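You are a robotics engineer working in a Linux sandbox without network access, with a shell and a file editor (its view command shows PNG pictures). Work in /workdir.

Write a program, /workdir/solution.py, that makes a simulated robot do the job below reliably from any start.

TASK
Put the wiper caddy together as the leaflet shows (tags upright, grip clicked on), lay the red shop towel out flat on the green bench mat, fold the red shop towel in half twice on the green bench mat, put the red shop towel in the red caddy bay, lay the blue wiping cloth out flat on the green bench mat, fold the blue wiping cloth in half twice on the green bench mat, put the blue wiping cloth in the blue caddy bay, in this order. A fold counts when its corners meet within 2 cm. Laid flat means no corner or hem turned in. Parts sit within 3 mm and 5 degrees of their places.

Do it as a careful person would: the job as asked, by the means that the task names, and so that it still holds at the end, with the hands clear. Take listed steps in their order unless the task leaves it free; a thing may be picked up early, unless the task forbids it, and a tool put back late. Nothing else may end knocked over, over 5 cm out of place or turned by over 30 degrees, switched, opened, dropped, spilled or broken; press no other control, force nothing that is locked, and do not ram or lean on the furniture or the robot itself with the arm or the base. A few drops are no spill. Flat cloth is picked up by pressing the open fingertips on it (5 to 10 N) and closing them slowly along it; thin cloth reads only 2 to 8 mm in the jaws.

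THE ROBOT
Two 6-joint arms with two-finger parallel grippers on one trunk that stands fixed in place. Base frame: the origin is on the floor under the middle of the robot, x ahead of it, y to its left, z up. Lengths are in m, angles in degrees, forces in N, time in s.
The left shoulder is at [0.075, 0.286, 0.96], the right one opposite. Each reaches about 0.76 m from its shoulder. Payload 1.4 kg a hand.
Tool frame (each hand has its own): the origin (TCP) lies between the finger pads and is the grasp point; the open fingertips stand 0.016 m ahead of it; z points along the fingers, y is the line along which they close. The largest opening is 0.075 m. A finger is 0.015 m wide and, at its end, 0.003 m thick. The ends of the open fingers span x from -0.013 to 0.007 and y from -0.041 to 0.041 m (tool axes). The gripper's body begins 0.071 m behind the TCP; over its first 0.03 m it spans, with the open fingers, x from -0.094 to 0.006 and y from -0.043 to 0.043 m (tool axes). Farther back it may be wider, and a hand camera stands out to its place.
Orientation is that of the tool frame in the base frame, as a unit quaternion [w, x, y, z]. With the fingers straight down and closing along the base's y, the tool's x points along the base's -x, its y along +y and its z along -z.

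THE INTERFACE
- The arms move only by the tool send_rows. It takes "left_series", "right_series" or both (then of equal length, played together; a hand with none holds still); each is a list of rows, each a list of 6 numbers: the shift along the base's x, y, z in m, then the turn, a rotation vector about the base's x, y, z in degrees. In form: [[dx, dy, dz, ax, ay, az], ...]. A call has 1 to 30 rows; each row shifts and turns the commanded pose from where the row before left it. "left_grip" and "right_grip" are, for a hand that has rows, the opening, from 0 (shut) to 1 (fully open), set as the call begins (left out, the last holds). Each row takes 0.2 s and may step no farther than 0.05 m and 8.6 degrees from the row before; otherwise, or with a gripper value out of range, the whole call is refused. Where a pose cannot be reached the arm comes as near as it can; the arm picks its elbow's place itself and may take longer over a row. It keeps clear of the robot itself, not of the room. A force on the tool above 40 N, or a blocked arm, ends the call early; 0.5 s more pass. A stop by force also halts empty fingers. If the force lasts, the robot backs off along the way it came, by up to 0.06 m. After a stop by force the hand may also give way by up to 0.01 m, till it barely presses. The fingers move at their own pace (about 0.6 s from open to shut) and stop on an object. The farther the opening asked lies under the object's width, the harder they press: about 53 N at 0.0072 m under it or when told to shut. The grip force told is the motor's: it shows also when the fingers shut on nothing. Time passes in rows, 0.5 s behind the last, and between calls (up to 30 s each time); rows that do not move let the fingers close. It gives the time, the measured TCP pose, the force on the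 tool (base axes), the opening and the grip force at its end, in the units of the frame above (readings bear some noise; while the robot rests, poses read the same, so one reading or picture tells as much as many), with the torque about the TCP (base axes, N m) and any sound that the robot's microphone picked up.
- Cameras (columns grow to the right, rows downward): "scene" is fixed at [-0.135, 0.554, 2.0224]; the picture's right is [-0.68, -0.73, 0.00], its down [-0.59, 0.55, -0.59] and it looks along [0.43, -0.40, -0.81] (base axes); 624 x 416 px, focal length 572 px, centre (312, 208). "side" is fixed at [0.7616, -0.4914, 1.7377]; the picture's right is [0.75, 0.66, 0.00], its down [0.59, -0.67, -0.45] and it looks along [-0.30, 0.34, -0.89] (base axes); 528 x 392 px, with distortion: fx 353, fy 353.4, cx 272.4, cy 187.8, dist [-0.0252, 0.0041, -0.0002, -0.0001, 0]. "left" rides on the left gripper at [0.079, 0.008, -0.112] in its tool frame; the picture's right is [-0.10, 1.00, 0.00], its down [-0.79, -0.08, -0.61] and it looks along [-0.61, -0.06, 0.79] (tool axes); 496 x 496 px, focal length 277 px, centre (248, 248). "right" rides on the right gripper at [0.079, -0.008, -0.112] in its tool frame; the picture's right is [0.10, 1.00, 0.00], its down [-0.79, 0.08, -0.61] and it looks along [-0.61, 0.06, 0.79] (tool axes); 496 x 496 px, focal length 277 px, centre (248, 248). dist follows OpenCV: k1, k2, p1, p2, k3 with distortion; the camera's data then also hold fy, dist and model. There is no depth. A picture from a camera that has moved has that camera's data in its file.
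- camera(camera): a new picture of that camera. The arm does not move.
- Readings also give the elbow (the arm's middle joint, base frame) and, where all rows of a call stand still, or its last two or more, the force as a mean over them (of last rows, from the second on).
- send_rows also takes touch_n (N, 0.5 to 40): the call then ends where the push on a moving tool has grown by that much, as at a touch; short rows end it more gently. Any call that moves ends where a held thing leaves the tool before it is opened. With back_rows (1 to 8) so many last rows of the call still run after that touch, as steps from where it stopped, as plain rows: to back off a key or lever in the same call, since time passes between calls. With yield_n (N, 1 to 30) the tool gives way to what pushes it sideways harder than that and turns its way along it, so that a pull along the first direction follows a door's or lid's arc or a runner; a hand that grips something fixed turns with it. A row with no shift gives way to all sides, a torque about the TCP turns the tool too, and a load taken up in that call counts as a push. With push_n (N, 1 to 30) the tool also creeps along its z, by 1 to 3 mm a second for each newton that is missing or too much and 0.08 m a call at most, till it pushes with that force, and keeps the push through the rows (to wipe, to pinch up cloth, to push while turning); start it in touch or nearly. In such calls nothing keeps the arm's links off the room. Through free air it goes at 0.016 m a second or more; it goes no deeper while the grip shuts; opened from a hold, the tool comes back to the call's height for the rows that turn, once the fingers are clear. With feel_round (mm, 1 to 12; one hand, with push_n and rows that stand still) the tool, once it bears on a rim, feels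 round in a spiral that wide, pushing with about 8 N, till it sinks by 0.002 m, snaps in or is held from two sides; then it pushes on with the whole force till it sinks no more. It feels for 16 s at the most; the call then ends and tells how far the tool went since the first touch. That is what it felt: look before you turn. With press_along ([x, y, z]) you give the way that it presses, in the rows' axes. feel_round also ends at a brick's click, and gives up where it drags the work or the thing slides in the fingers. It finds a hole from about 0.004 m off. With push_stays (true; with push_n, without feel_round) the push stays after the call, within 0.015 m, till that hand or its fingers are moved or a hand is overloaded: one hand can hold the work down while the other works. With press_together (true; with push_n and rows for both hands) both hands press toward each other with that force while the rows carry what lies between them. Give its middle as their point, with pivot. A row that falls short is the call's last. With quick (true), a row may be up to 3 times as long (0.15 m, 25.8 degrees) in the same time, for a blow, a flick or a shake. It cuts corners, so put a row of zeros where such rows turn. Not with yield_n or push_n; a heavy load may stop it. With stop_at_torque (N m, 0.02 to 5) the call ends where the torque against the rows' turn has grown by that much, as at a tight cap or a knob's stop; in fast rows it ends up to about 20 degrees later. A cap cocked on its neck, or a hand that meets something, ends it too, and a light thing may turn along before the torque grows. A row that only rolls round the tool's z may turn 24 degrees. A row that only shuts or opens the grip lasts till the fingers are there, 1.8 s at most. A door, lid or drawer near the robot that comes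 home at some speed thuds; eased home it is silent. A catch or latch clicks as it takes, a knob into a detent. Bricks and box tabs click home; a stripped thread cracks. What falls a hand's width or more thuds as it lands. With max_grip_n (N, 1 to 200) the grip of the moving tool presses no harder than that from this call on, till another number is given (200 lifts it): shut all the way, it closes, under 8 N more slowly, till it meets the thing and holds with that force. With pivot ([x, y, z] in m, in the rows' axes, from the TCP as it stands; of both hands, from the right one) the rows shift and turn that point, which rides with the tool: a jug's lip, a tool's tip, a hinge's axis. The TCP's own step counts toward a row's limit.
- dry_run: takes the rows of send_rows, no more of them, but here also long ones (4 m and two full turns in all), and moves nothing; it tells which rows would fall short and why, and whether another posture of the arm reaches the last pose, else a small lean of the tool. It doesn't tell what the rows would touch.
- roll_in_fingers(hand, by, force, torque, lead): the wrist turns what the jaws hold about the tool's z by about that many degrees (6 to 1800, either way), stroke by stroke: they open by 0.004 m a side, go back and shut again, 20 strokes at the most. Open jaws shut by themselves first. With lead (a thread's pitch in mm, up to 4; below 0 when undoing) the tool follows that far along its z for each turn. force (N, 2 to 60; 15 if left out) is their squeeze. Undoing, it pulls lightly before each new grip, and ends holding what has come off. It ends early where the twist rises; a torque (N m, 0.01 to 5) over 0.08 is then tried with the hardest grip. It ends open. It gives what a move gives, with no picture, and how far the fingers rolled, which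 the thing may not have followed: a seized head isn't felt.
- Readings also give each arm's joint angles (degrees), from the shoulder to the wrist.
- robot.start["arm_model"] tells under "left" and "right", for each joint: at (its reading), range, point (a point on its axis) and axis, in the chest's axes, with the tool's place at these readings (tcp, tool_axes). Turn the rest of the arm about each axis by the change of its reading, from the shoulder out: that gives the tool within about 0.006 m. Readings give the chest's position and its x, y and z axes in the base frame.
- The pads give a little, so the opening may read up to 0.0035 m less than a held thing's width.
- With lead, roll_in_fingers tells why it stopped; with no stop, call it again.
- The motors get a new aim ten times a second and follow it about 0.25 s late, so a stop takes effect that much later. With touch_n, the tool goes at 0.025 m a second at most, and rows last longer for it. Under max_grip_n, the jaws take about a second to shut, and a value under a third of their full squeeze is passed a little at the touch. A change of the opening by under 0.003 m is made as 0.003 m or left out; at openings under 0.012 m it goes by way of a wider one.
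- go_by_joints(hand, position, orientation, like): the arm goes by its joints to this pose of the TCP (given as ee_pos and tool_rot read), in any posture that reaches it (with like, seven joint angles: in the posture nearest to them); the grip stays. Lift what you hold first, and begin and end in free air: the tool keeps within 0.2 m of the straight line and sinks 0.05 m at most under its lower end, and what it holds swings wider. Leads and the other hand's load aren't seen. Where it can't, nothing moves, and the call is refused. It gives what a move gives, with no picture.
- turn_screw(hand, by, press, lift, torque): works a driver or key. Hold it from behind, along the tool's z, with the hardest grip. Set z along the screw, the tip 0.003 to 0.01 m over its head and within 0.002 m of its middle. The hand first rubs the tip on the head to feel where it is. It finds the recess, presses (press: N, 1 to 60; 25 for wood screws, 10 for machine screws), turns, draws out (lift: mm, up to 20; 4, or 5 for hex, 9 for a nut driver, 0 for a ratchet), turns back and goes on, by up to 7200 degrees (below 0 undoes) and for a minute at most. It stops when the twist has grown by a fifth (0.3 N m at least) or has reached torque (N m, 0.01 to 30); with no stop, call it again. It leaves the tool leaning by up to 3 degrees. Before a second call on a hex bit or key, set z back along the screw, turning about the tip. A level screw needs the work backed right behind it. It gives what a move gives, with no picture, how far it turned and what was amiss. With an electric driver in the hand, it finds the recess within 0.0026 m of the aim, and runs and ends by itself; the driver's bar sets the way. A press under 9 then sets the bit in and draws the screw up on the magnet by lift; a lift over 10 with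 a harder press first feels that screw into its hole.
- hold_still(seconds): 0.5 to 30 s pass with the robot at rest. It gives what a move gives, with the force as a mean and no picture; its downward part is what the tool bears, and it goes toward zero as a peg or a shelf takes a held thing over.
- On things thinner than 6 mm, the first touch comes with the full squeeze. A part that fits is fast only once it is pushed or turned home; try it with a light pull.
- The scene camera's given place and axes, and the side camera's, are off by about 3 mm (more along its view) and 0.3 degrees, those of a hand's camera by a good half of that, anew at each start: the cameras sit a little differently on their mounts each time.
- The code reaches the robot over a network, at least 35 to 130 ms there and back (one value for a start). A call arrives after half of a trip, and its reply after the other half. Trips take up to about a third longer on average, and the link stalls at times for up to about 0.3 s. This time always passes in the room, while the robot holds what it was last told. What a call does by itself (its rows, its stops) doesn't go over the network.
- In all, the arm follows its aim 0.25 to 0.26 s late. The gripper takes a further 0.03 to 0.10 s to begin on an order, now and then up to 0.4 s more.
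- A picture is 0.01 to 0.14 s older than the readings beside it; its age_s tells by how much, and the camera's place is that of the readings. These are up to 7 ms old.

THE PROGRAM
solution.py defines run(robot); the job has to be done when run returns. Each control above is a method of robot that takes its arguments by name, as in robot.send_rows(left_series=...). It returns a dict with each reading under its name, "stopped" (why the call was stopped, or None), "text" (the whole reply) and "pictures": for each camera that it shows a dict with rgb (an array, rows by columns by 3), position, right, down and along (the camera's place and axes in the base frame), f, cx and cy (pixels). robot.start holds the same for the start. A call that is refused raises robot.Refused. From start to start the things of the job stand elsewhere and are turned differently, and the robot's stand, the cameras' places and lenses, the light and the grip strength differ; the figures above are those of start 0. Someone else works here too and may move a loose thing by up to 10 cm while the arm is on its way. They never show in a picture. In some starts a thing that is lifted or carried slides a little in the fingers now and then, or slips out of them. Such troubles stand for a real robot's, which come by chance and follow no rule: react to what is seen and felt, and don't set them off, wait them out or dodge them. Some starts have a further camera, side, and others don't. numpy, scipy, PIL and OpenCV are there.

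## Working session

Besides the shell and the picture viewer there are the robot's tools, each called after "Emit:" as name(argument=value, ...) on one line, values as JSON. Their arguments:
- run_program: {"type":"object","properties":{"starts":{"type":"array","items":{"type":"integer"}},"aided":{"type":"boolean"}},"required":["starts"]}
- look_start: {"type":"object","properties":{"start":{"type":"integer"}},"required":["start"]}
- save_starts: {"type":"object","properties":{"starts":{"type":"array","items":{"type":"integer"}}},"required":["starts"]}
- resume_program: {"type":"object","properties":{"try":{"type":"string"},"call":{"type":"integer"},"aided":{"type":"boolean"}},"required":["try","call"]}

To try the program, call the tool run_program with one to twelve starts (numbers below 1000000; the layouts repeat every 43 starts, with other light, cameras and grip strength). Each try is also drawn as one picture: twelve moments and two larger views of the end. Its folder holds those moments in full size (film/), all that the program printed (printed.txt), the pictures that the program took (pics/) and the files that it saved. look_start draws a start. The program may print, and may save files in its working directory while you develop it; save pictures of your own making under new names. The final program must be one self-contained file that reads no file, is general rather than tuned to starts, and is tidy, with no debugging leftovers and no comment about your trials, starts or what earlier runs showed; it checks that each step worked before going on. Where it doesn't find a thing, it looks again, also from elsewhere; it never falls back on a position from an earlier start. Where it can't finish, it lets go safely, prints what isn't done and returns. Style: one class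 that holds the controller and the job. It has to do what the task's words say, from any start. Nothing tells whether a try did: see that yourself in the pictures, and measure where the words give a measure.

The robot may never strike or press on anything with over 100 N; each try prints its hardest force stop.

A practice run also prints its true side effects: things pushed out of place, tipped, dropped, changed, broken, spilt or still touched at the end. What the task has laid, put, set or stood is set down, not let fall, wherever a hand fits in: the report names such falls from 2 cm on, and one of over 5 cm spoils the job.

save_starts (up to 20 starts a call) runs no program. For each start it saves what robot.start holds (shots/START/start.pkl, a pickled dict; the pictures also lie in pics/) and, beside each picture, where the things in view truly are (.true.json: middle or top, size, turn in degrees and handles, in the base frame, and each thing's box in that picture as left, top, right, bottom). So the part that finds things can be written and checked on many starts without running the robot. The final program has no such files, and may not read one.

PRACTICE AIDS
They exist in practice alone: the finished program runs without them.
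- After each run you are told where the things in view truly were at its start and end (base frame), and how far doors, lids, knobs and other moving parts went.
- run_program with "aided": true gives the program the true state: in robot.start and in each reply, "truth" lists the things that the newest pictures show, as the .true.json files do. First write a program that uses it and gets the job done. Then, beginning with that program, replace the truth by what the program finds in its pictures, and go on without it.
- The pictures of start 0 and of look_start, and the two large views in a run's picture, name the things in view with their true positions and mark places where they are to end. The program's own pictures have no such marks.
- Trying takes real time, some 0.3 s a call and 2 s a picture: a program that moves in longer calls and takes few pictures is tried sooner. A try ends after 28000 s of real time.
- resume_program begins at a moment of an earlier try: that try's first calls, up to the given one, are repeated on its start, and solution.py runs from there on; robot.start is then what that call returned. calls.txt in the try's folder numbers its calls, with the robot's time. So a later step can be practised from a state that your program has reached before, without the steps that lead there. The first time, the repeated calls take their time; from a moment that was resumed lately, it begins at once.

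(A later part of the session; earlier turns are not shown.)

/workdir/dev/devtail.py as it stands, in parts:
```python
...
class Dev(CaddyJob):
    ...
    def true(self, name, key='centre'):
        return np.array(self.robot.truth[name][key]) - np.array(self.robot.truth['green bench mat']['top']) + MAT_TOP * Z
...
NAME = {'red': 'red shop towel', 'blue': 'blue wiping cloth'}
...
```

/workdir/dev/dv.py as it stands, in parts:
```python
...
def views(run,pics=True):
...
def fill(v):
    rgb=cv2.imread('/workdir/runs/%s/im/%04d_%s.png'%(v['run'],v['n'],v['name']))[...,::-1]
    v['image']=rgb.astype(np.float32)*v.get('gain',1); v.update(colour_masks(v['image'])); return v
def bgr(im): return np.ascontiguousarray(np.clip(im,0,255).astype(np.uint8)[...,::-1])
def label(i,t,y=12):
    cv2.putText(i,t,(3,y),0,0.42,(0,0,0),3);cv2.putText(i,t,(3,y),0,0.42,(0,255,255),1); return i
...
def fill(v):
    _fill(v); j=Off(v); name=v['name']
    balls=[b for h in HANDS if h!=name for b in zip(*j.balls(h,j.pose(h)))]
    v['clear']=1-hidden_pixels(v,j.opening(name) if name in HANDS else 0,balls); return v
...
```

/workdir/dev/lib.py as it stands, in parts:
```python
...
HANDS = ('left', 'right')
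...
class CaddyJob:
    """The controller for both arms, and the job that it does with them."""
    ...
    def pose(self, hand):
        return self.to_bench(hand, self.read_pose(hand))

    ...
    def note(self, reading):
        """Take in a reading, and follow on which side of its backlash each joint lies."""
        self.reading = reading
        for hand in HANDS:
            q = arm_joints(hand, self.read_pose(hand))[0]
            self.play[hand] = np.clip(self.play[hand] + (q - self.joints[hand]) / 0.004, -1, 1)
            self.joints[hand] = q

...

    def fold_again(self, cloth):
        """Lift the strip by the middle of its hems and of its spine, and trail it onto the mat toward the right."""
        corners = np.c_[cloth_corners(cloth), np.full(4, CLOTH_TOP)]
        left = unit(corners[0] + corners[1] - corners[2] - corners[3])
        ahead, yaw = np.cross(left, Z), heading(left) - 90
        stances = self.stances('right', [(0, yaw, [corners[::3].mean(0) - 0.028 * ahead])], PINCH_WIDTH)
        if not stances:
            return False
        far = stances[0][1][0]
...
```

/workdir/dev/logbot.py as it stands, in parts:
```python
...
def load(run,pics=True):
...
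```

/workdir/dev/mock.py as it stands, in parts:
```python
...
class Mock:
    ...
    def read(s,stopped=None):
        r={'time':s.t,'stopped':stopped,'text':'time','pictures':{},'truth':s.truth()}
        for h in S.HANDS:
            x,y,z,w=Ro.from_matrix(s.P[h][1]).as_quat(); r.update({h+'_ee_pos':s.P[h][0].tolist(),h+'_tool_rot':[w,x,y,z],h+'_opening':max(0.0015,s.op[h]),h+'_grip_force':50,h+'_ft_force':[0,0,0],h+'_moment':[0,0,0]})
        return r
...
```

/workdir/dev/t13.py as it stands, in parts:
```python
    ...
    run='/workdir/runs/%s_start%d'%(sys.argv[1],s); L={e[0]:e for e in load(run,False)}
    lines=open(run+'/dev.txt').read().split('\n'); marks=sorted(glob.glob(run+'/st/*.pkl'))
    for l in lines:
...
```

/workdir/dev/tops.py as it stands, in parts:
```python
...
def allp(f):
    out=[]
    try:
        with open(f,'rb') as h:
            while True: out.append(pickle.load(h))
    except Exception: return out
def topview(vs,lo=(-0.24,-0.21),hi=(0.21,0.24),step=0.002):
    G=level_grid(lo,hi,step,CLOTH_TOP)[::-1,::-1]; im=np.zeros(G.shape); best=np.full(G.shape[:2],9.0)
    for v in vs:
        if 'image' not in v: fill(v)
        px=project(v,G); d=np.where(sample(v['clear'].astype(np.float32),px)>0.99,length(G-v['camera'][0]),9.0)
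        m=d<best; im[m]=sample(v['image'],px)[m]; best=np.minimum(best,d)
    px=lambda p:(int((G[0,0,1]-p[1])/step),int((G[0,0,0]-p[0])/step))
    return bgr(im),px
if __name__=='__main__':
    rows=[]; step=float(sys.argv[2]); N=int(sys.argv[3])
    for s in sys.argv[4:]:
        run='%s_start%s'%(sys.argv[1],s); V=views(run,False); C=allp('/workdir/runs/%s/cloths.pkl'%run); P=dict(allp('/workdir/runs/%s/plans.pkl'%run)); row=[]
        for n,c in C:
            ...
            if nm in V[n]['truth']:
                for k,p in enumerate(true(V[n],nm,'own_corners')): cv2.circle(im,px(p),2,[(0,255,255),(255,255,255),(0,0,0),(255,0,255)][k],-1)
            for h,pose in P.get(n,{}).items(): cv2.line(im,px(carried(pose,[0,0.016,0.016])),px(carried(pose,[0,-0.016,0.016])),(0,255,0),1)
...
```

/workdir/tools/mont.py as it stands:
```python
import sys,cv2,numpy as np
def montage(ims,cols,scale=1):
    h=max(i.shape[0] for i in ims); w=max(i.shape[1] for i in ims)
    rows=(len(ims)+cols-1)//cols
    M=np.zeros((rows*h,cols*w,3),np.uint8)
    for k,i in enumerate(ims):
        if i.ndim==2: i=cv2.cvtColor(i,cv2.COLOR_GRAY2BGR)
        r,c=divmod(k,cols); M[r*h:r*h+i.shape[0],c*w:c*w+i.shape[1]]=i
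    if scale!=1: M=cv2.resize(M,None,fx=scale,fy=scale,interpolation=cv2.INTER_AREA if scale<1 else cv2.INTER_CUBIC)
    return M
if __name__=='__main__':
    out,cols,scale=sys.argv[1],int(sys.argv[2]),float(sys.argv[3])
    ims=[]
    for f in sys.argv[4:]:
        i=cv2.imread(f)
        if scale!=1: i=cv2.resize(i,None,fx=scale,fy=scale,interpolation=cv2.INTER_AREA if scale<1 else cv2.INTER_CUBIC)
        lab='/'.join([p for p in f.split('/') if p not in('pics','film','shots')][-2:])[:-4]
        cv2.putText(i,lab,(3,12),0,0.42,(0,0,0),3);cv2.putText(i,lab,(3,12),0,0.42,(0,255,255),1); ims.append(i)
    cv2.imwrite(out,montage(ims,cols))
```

```bash
cd /workdir; cat > dev/f2.py <<'E'
import sys,glob,re,numpy as np
for d in sorted(glob.glob('/workdir/runs/%s_start*'%sys.argv[1]),key=lambda d:int(d.split('start')[1])):
    o=[];on=False
    for l in open(d+'/dev.txt'):
        w=l.split()
        if l.startswith('VAR'): var=l[4:-1]
        if l.startswith('ACT'): on='fold' in l or 'stow' in l; o+=['\n  '+w[1]]*on
        elif not on: continue
        elif l.startswith('PINCH edges'): a=[np.median([float(x) for x in g.split()]) for g in re.findall(r'\[(.*?)\]',l)]; o.append('%g:%g'%(a[0],a[1]))
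        elif l.startswith('PINCHH'): o.append('H%.1f/%d'%(float(w[1])*1000,l.split('[')[1].count('1')))
        elif l.startswith('PINCHS'): o.append('S%.1f'%(float(w[1])*1000))
        elif l.startswith('HANG') and w[1] in sys.argv[2].split(','): o.append(w[1]+l[l.index('[['):l.index(']]')].replace(' ','').replace('],[',' ').replace('[[','(')+')')
    if o: print(d.split('start')[1],var,' '.join(o))
E
python3 dev/f2.py 042 top,up2
```

```text
0 red 0.0 
  fold1 top(-80,-133,4 -101,144,3 -96,149,3 -94,-128,3) 
  fold2 -1:-1 3.5:10.5 3.5:15 3.5:20 3:15.5 H3.3/0 S2.0 up2(-90,176,14 -87,178,11 -71,186,13 -65,173,20) top(-97,134,4 -93,144,4 -84,142,10 -76,119,4)
1 blue 0.003 
  fold1 top(-61,159,4 -87,-115,14 -88,-121,4 -60,157,3) 
  fold2 -6.5:-6 -8:7 -5.5:9.5 H3.0/0 S1.9 up2(-62,179,14 -76,159,23 -85,167,12 -80,171,14) top(-73,138,8 -82,120,3 -85,137,3 -84,137,5)
2 red 0.006 
  fold1 top(-90,-124,5 -88,148,15 -90,154,6 -92,-124,3) 
  fold2 -0.5:-0.5 0:15.5 0:14.5 H3.9/0 S2.7 up2(-89,159,22 -75,197,21 -87,192,13 -93,165,13) top(-95,123,3 -87,133,20 -96,137,7 -98,132,3)
3 blue 0.0 
  fold1 top(-88,-125,13 -91,-123,3 -94,149,3 -91,144,18) 
  fold2 -3:-3 -2.5:14 -3:10.5 H2.0/0 S2.9 up2(-96,161,27 -103,170,24 -97,179,26 -92,207,36) top(-107,116,3 -105,126,6 -102,134,3 -86,130,21)
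21 blue 0.0 
  fold1 top(-87,150,3 -71,-129,3 -75,-128,3 -84,142,6) 
  fold2 -1.5:-1.5 -1.5:15.5 -1.5:14 H0.0/9 -1.5:12.5 H0.0/9 -1.5:-1.5 -2:-2 -2.5:-2 -2.5:-2 -2:-2 -2:-1.5 8.5:12 6.5:6.5 5.5:5.5 5.5:5.5 4.5:4.5 21.5:21.5 25.5:25.5 30:30 33.5:33.5 top(-88,136,3 -75,-105,3 -73,-96,5 -75,104,5)
25 blue 0.003 
  fold1 top(-42,-124,18 -40,-115,8 -46,152,3 -47,150,10) 
  fold2 -3:-3 -1.5:14 -2:10.5 H3.5/2 S2.6 up2(-41,167,15 -45,184,14 -55,187,13 -38,194,15) top(-49,130,3 -49,137,5 -60,138,5 -45,141,13)
27 blue 0.0 
  fold1 top(-73,-134,3 -95,-113,3 -91,158,4 -89,134,9) 
  fold2 -1.5:-1.5 10:10 12:12.5 15:15 20:20.5 28:28 top(-75,-129,3 -89,-104,3 -90,149,8 -89,130,7) 
  fold2 10.5:10.5 16:17 20:24.5 23:35 23:36.5 21:35 H3.5/3 S0.0 top(-82,-115,3 -83,-75,3 -93,124,11 -93,116,7)
```

```bash
cd /workdir; python3 - <<'E'
import re,numpy as np
for s in (0,1,2,3,21,25,27):
    L=open(f'runs/042_start{s}/dev.txt').read().split('\n'); i=L.index('ACT fold1')
    C=lambda l:np.array(eval(l[l.index('[['):l.index(']]')+2]))
    b=C([l for l in L[:i] if l.startswith('HANG top')][-1]); a=C([l for l in L[i:] if l.startswith('HANG top')][0]); u=C([l for l in L[i:] if l.startswith('HANG up1')][0])
    p=[l for l in L[i:] if ' pinch 1r' in l][0]; P=[np.array(eval(x)) for x in re.findall(r'\| . (\[.*?\])',p)]
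    o=[]
    for q,sg in zip(P,(1,-1)):
        k=[j for j in range(4) if b[j,1]*sg>0]; f,n=sorted(k,key=lambda j:-b[j,0])
        o.append('far %.0f near %.0f exp %+.0f | hang z %d %d dx %d | got %+.0f dy %+.0f'%(b[f,0]-q[0],q[0]-b[n,0],b[f,0]+b[n,0]-2*q[0],u[f,2],u[n,2],u[f,0]-u[n,0],a[n,0]-a[f,0],a[n,1]-a[f,1]))
    print(s,'  ||  '.join(o))
E
sed -n '/ACT fold2/,/PINCHH/p' runs/042_start21/dev.txt | cut -c1-140 | grep -v "^PINCH e"; sed -n '/ACT fold2/,/PINCHH/p' runs/042_start2/dev.txt | cut -c1-140 | grep -v "^PINCH e" | tail -4
cd dev; python3 - <<'E'
from dv import *
ims=[]
for s,lo,hi in ((21,100,124),(2,153,166),(27,126,140)):
    V=views('042_start%d'%s,False); r=[]
    for n,v in V.items():
        if lo<=n<=hi and v['name']=='left': r.append(label(bgr(fill(v)['image'][130:370,130:400]*1.2),'%d/%d'%(s,n)))
    ims+=(r+[r[0]*0]*6)[:6]
cv2.imwrite('/workdir/v/a.png',montage(ims,6))
E
ls ../runs/042_start18/film
```

```text
0 far 136 near 138 exp -2 | hang z 16 20 dx 2 | got +5 dy +5  ||  far 140 near 133 exp +6 | hang z 44 31 dx -1 | got -14 dy +5
1 far 142 near 126 exp +16 | hang z 18 18 dx 19 | got -1 dy +2  ||  far 138 near 135 exp +3 | hang z 15 16 dx 10 | got +1 dy +6
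2 far 143 near 130 exp +13 | hang z 16 18 dx 11 | got +2 dy -6  ||  far 147 near 128 exp +19 | hang z 15 16 dx 2 | got +2 dy +0
3 far 130 near 134 exp -4 | hang z 24 25 dx 36 | got +3 dy -5  ||  far 132 near 132 exp +0 | hang z 17 21 dx 15 | got +3 dy -2
21 far 139 near 131 exp +7 | hang z 18 21 dx 17 | got +3 dy -8  ||  far 136 near 134 exp +1 | hang z 14 14 dx 14 | got -4 dy +1
25 far 141 near 132 exp +9 | hang z 18 22 dx 13 | got -1 dy -2  ||  far 134 near 136 exp -1 | hang z 16 15 dx 14 | got -2 dy -9
27 far 139 near 133 exp +5 | hang z 20 21 dx 20 | got -2 dy +24  ||  far 135 near 133 exp +2 | hang z 26 22 dx 11 | got -22 dy +21
ACT fold2
100 park 9r 2s t=196 | r [-163.1, -438.7, 249.5] e[-1.8, 1.9, -0.5] F[-0.1, -0.3, -1.0] op 0.0/42  
101 hover 10r 2s t=198 | l [-71.1, 10.9, 37.5] e[0.5, 0.0, 1.9] F[-1.0, 0.2, 0.3] op 35.9/0 {'max_grip_n': 200} 
103 press 5r 3s t=200 | l [-71.7, 11.1, 21.6] e[5.8, -4.0, 7.8] F[-0.2, 0.5, 3.3] op 35.9/0  
104 take_hems 4r 4s t=202 | l [-56.7, 11.2, 21.1] e[-4.3, -2.1, 4.7] F[-3.0, 3.0, 3.3] op 35.9/0  
106 take_hems 4r 4s t=204 | l [-73.0, 12.7, 30.8] e[0.5, 0.9, -2.4] F[1.4, -0.8, -1.2] op 35.9/0  
108 press 7r 4s t=206 | l [-80.8, 12.4, 19.8] e[13.6, -12.6, 15.4] F[0.8, 1.1, 6.6] op 35.9/0  
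109 take_hems 1r 5s t=207 | l [-80.5, 11.0, 19.9] e[13.8, -14.1, 15.5] F[-0.4, 0.5, 5.6] op 0.0/42  
110 take_hems 3r 3s t=209 | l [-79.3, 12.2, 37.5] e[-0.8, 2.3, -3.8] F[-0.3, 0.8, 0.2] op 0.0/42  
PINCHH 0.0 [1 1 1 1 1 1 1 1 1]
161 press 6r 6s t=310 | l [-87.0, 13.9, 21.9] e[16.6, -15.8, 16.7] F[0.2, 0.7, 5.9] op 35.9/0  
162 take_hems 1r 7s t=311 | l [-86.8, 13.4, 21.9] e[16.9, -16.1, 16.7] F[-0.7, 0.5, 6.5] op 3.9/37  
163 take_hems 3r 8s t=312 | l [-85.2, 13.0, 39.3] e[1.2, -0.8, -2.3] F[1.8, -1.8, -0.6] op 3.9/36  
PINCHH 0.0039 [0 0 0 0 0 0 0 0 0]
00_0s.png
01_20s.png
02_35s.png
03_61s.png
04_86s.png
05_115s.png
06_141s.png
07_184s.png
08_220s.png
09_278s.png
10_329s.png
11_405s.png
```

View /workdir/v/a.png

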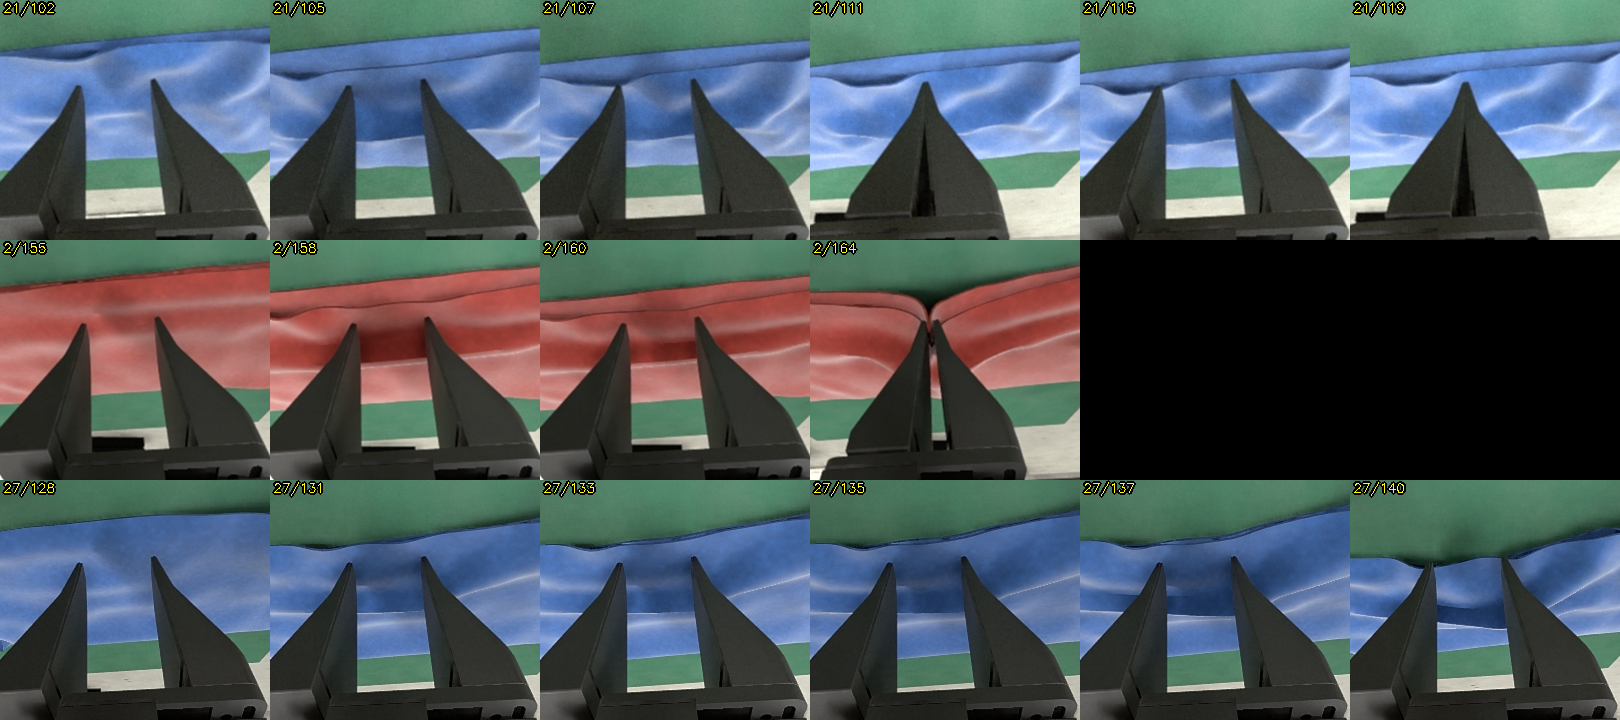

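```bash
cd /workdir/dev; cat > pin.py <<'E'
from dv import *
import glob,re
rows=[]
for d in sum([glob.glob('/workdir/runs/%s_start*'%r) for r in sys.argv[1:]],[]):
    L={e[0]:e for e in load(d,False)}; area=0; prev=None
    for l in open(d+'/dev.txt'):
        w=l.split()
        if l.startswith('TOP') and len(w)>4: area=float(w[4])
        if len(w)>2 and w[1]=='pinch' and w[2]=='1r' and prev and 'press' in prev:
            n=int(w[0]); r=L[n][3]
            for h in HANDS:
                if h+'_series' in L[n][2]:
                    qw,x,y,z=r[h+'_tool_rot']; R=Rotation.from_quat([x,y,z,qw]).as_matrix()
                    g=lambda s:eval(re.search(r'\| %s (\[.*?\])'%h[0],s).group(1))[2]
                    rows.append((area,-np.degrees(np.arcsin(R[2,0])),r[h+'_opening']*1000,r[h+'_grip_force'],g(prev)+16*R[2,2],g(l)-g(prev),r['time']-L[n-1][3]['time'],np.degrees(np.arcsin(R[2,1]))))
        prev=l
A=np.array(rows); print(len(A))
for nm,m0 in (('open',A[:,0]>0.8),('heap',A[:,0]<=0.8)):
  for lo,hi in ((-20,-5),(-5,5),(5,15),(15,25),(25,60)):
    m=m0&(A[:,1]>lo)&(A[:,1]<=hi)
    if m.any(): print(nm,lo,hi,m.sum(),'miss',(A[m,2]<0.8).sum(),'z',np.percentile(A[m,4],[10,50,90]).round(1),'dz',np.percentile(A[m,5],[10,50,90]).round(1),'op',np.percentile(A[m,2],[10,50,90]).round(1),'weak',(A[m,3]<25).sum(),'slow',(A[m,6]>4).sum())
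print(A[A[:,2]<0.8].round(1))
E
python3 pin.py 042 041; python3 - <<'E'
import cv2,numpy as np
a=[cv2.imread('/workdir/runs/042_start18/film/%s.png'%n) for n in ('08_220s','09_278s','10_329s')]; print(a[0].shape)
cv2.imwrite('/workdir/v/a.png',np.hstack([cv2.resize(i,(520,int(520*i.shape[0]/i.shape[1]))) for i in a]))
E
grep -E "F\[[^]]*, -(1[2-9]|[2-4][0-9])\.[0-9]\]" ../runs/042_start*/dev.txt | cut -c9-200 | head -12
```

```text
206
open -5 5 22 miss 5 z [1.5 4.4 6.2] dz [-0.4  0.1  0.3] op [0.  2.  2.9] weak 8 slow 14
open 5 15 53 miss 2 z [2.4 5.4 7.8] dz [-0.3  0.   0.3] op [1.6 2.2 2.9] weak 20 slow 34
open 15 25 7 miss 0 z [4.4 6.7 7.2] dz [-0.5 -0.1  0.4] op [1.8 1.9 3.2] weak 2 slow 4
open 25 60 1 miss 0 z [8.2 8.2 8.2] dz [0.6 0.6 0.6] op [2.5 2.5 2.5] weak 0 slow 0
heap -20 -5 15 miss 0 z [ 2.7  6.2 10.3] dz [-0.3  0.   0.6] op [1.8 2.6 4.1] weak 3 slow 7
heap -5 5 8 miss 0 z [4.4 6.  7. ] dz [-0.   0.2  0.4] op [2.1 3.4 6.2] weak 2 slow 3
heap 5 15 56 miss 9 z [2.5 5.6 7.5] dz [-0.5  0.   0.5] op [0.  2.2 3.6] weak 26 slow 37
heap 15 25 25 miss 1 z [ 5.7  6.8 10.3] dz [-0.6  0.   0.4] op [1.5 2.2 5.6] weak 8 slow 15
heap 25 60 19 miss 1 z [ 4.7  8.3 12. ] dz [-0.8 -0.2  0.3] op [1.7 2.3 3.7] weak 8 slow 11
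[[ 0.4 11.5  0.  10.8  3.7 -0.3  5.6  3.1]
 [ 0.7  9.7  0.  42.3  2.8  0.3  5.6  4.3]
 [ 0.7  9.5  0.  41.7  2.6  0.4  1.9  4.5]
 [ 1.   1.4  0.   2.1  4.  -0.6  5.6 -2.7]
 [ 0.4 10.9  0.  41.9  6.3  0.3  1.9 -0.3]
 [ 1.   1.5  0.   6.4  4.7  0.2  5.7  0.6]
 [ 0.6 21.   0.  39.5  7.3 -0.8  5.5 -1.9]
 [ 0.3 40.7  0.  22.1  8.7 -1.   5.5 -0.1]
 [ 0.9  7.4  0.  20.   7.1 -0.5  5.6 -2.8]
 [ 0.4  8.9  0.  30.1  6.  -0.8  1.8  1.1]
 [ 0.4  8.9  0.  19.8  5.7 -0.5  5.6 -0. ]
 [ 0.4  9.1  0.  39.2  6.3 -1.2  1.9  1.4]
 [ 0.4  9.   0.  39.2  6.3 -1.1  1.7  0.8]
 [ 0.5  8.8  0.  21.2  6.2  0.1  5.6  2. ]
 [ 1.   1.9  0.   3.4  4.5  0.1  5.6  5. ]
 [ 0.9 -2.3  0.  40.8  1.5  0.   1.9 -0.3]
 [ 0.9  7.   0.  16.1  2.3  0.   5.6  0.6]
 [ 1.   1.6  0.  40.5  6.2 -0.4  5.6  2.3]]
(400, 640, 3)
042_start18/dev.txt:73 follow 9r 9s t=145 | l [51.1, 86.2, 297.2] e[-7.8, -6.3, -8.2] F[-1.9, -1.1, -5.0] op 2.3/22 | r [40.8, -74.6, 244.0] e[-17.5, -2.0, -61.2] F[-4.1, -3.1, -19.3] op 2.0/5
042_start18/dev.txt:74 follow 4r 5s t=146 | l [58.8, 92.0, 300.5] e[-8.2, -12.8, -13.3] F[-2.9, -2.8, -5.6] op 2.3/22 | r [50.0, -74.7, 251.5] e[-25.3, 8.7, -114.9] F[-4.8, -0.4, -27.4] op 2.0
042_start18/dev.txt:75 follow 2r 3s t=147 | l [58.7, 101.2, 298.5] e[-8.3, -16.1, -15.2] F[-1.6, -3.5, -5.2] op 2.3/22 | r [49.9, -80.4, 253.0] e[-25.9, 16.4, -113.3] F[-3.4, 2.1, -31.1] op 2.
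042_start18/dev.txt:98 follow 9r 10s t=202 | l [48.4, 83.4, 291.9] e[-8.7, -7.4, -17.2] F[-4.8, -1.0, -6.1] op 2.9/52 | r [43.3, -75.0, 244.1] e[-14.6, -0.7, -66.2] F[-3.7, -0.5, -22.4] op 2.0
042_start18/dev.txt:129 follow 8r 12s t=272 | l [41.0, 80.0, 276.4] e[-16.6, -9.4, -32.6] F[-3.1, -5.2, -13.1] op 3.2/52 | r [44.3, -60.7, 256.6] e[-13.3, 10.9, -53.5] F[3.7, 4.1, -12.2] op 1.
042_start18/dev.txt:130 follow 3r 6s t=274 | l [49.9, 78.2, 287.3] e[-24.4, -23.8, -54.2] F[3.4, -11.9, -15.4] op 3.2/52 | r [50.7, -67.0, 262.7] e[-20.9, 18.3, -101.0] F[0.2, 5.1, -23.9] op 1
```

View /workdir/v/a.png

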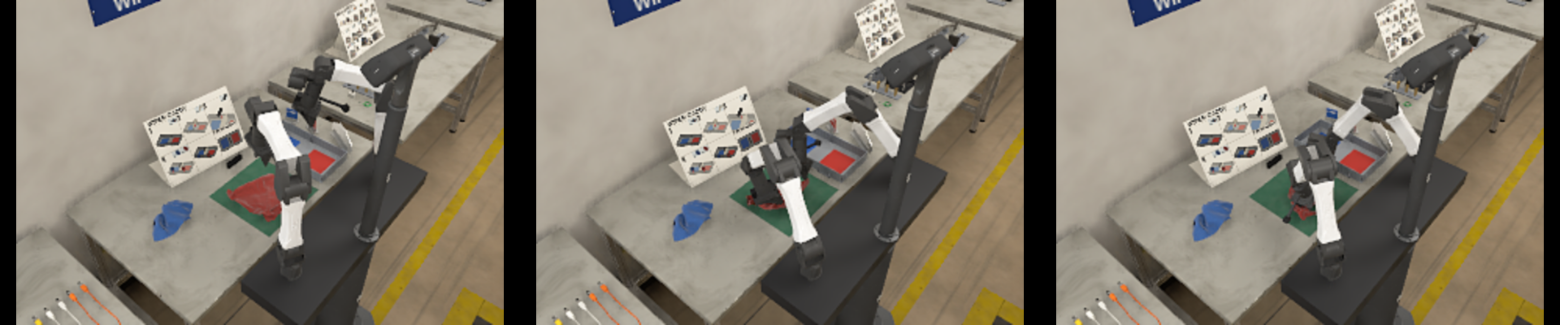

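```bash
cd /workdir/dev; sed -n '/TOP 54/,/TOP 68/p' ../runs/042_start18/dev.txt | grep -E "press|pinch 1r|follow" | cut -c1-200 | sed 's/ e\[[^]]*\]//g'; cat > roll.py <<'E'
from tops import *
import re,glob
def job(d,n):
    j=CaddyJob.__new__(CaddyJob); f=[x for x in sorted(glob.glob(d+'/st/*.pkl')) if int(x[-8:-4])<=n][-1]; j.__dict__.update(pickle.load(open(f,'rb'))); return j
if __name__=='__main__':
  ims=[]
  for s in (0,1,2,3,21,25,27):
    d='/workdir/runs/042_start%d'%s; L={e[0]:e for e in load(d,False)}; T=open(d+'/dev.txt').read().split('\n'); o=[]
    for l in T[T.index('ACT fold1'):]:
        w=l.split()
        if l.startswith('ACT lay'): break
        if len(w)>2 and w[1] in('pinch','take_hems','fold_again') and w[2]=='1r' and 0 in (L[int(w[0])][2].get('left_grip'),L[int(w[0])][2].get('right_grip')):
            n=int(w[0]); j=job(d,n)
            for m in range(n-4,n):
                if 'left_ee_pos' in L[m][3] and L[m][1]!='camera': j.note(L[m][3])
            for h in HANDS:
                if h+'_series' in L[n][2]:
                    y=j.pose(h)[1][:,1]; y=y*np.sign(y[0]+y[1]); o.append('%s%s %+.1f'%(w[1][0],h[0],np.degrees(y[2])))
    print(s,o)
    V=views('042_start%d'%s,False); C=allp(d+'/cloths.pkl')
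    if s not in (21,27):
        n,c=C[-1]; im,px=topview([V[c['ns'][0]]],(-0.125,-0.02),(0.1,0.17),0.0007)
        for p in true(V[n],NAME[c['colour']],'own_corners'): cv2.circle(im,px(p),2,(0,255,255),-1)
        ims.append(label(im,str(s)))
  cv2.imwrite('/workdir/v/a.png',montage(ims,5))
E
python3 roll.py
```

```text
56 press 8r 7s t=104 | l [63.5, -9.4, 26.2] F[0.2, 1.0, 9.7] op 36.0/0 | r [-59.6, -114.1, 21.3] F[-1.0, -0.3, 8.7] op 36.2/0  
57 pinch 1r 29s t=109 | l [60.7, -8.9, 25.8] F[-1.3, 0.7, 9.5] op 1.4/29 | r [-59.2, -114.5, 21.3] F[-0.3, -0.6, 10.1] op 4.9/7  
59 follow 10r 10s t=113 | l [-98.0, 88.0, 307.6] F[2.2, 0.0, 0.5] op 1.4/28 | r [-97.9, -71.0, 310.1] F[-2.0, -1.1, -1.8] op 2.0/52  
60 follow 1r 2s t=114 | l [-100.3, 95.1, 312.2] F[1.3, -0.9, 0.5] op 1.4/28 | r [-100.0, -78.9, 309.8] F[1.1, 1.3, 0.7] op 2.0/53  
61 follow 1r 2s t=115 | l [-100.5, 102.4, 313.8] F[0.9, -2.9, -0.2] op 1.4/28 | r [-96.5, -82.3, 310.1] F[-0.3, 2.2, 0.3] op 2.0/51  
62 follow 15r 11s t=118 | l [38.7, 99.1, 48.5] F[-2.7, 0.6, 0.1] op 1.4/28 | r [40.6, -78.0, 45.2] F[-2.1, 1.0, 0.9] op 2.0/52  
63 follow 11r 11s t=122 | l [41.5, 98.9, 26.8] F[1.0, 0.0, 6.6] op 1.4/28 | r [37.0, -79.8, 23.7] F[0.5, 1.0, 5.8] op 2.0/52  
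64 follow 10r 10s t=124 | l [74.0, 115.7, 27.7] F[-6.5, 1.4, 6.0] op 59.9/0 | r [67.5, -76.6, 22.5] F[-4.7, -0.5, 5.6] op 59.8/0  
65 follow 5r 4s t=126 | l [73.3, 114.7, 104.4] F[-3.6, 1.5, -0.3] op 60.3/0 | r [66.2, -74.5, 99.7] F[4.5, 1.7, -0.4] op 60.1/0  
0 ['pl +0.0', 'pr -0.2', 'tl -0.1', 'fr +0.9']
1 ['pl +0.2', 'pr +0.3', 'tl +0.5', 'fr +7.4']
2 ['pl +0.3', 'pr +0.3', 'tl +0.3', 'fr +5.2']
3 ['pl +0.1', 'pr +0.4', 'tl +0.8', 'fr +5.9']
21 ['pl -0.1', 'pr -0.0', 'tl +0.4', 'tl +0.9']
25 ['pl -0.6', 'pr -0.6', 'pl -0.4', 'tl +0.1', 'fr +7.4']
27 ['pl +0.2', 'pr +0.1', 'tl +0.0', 'fr +3.4']
```

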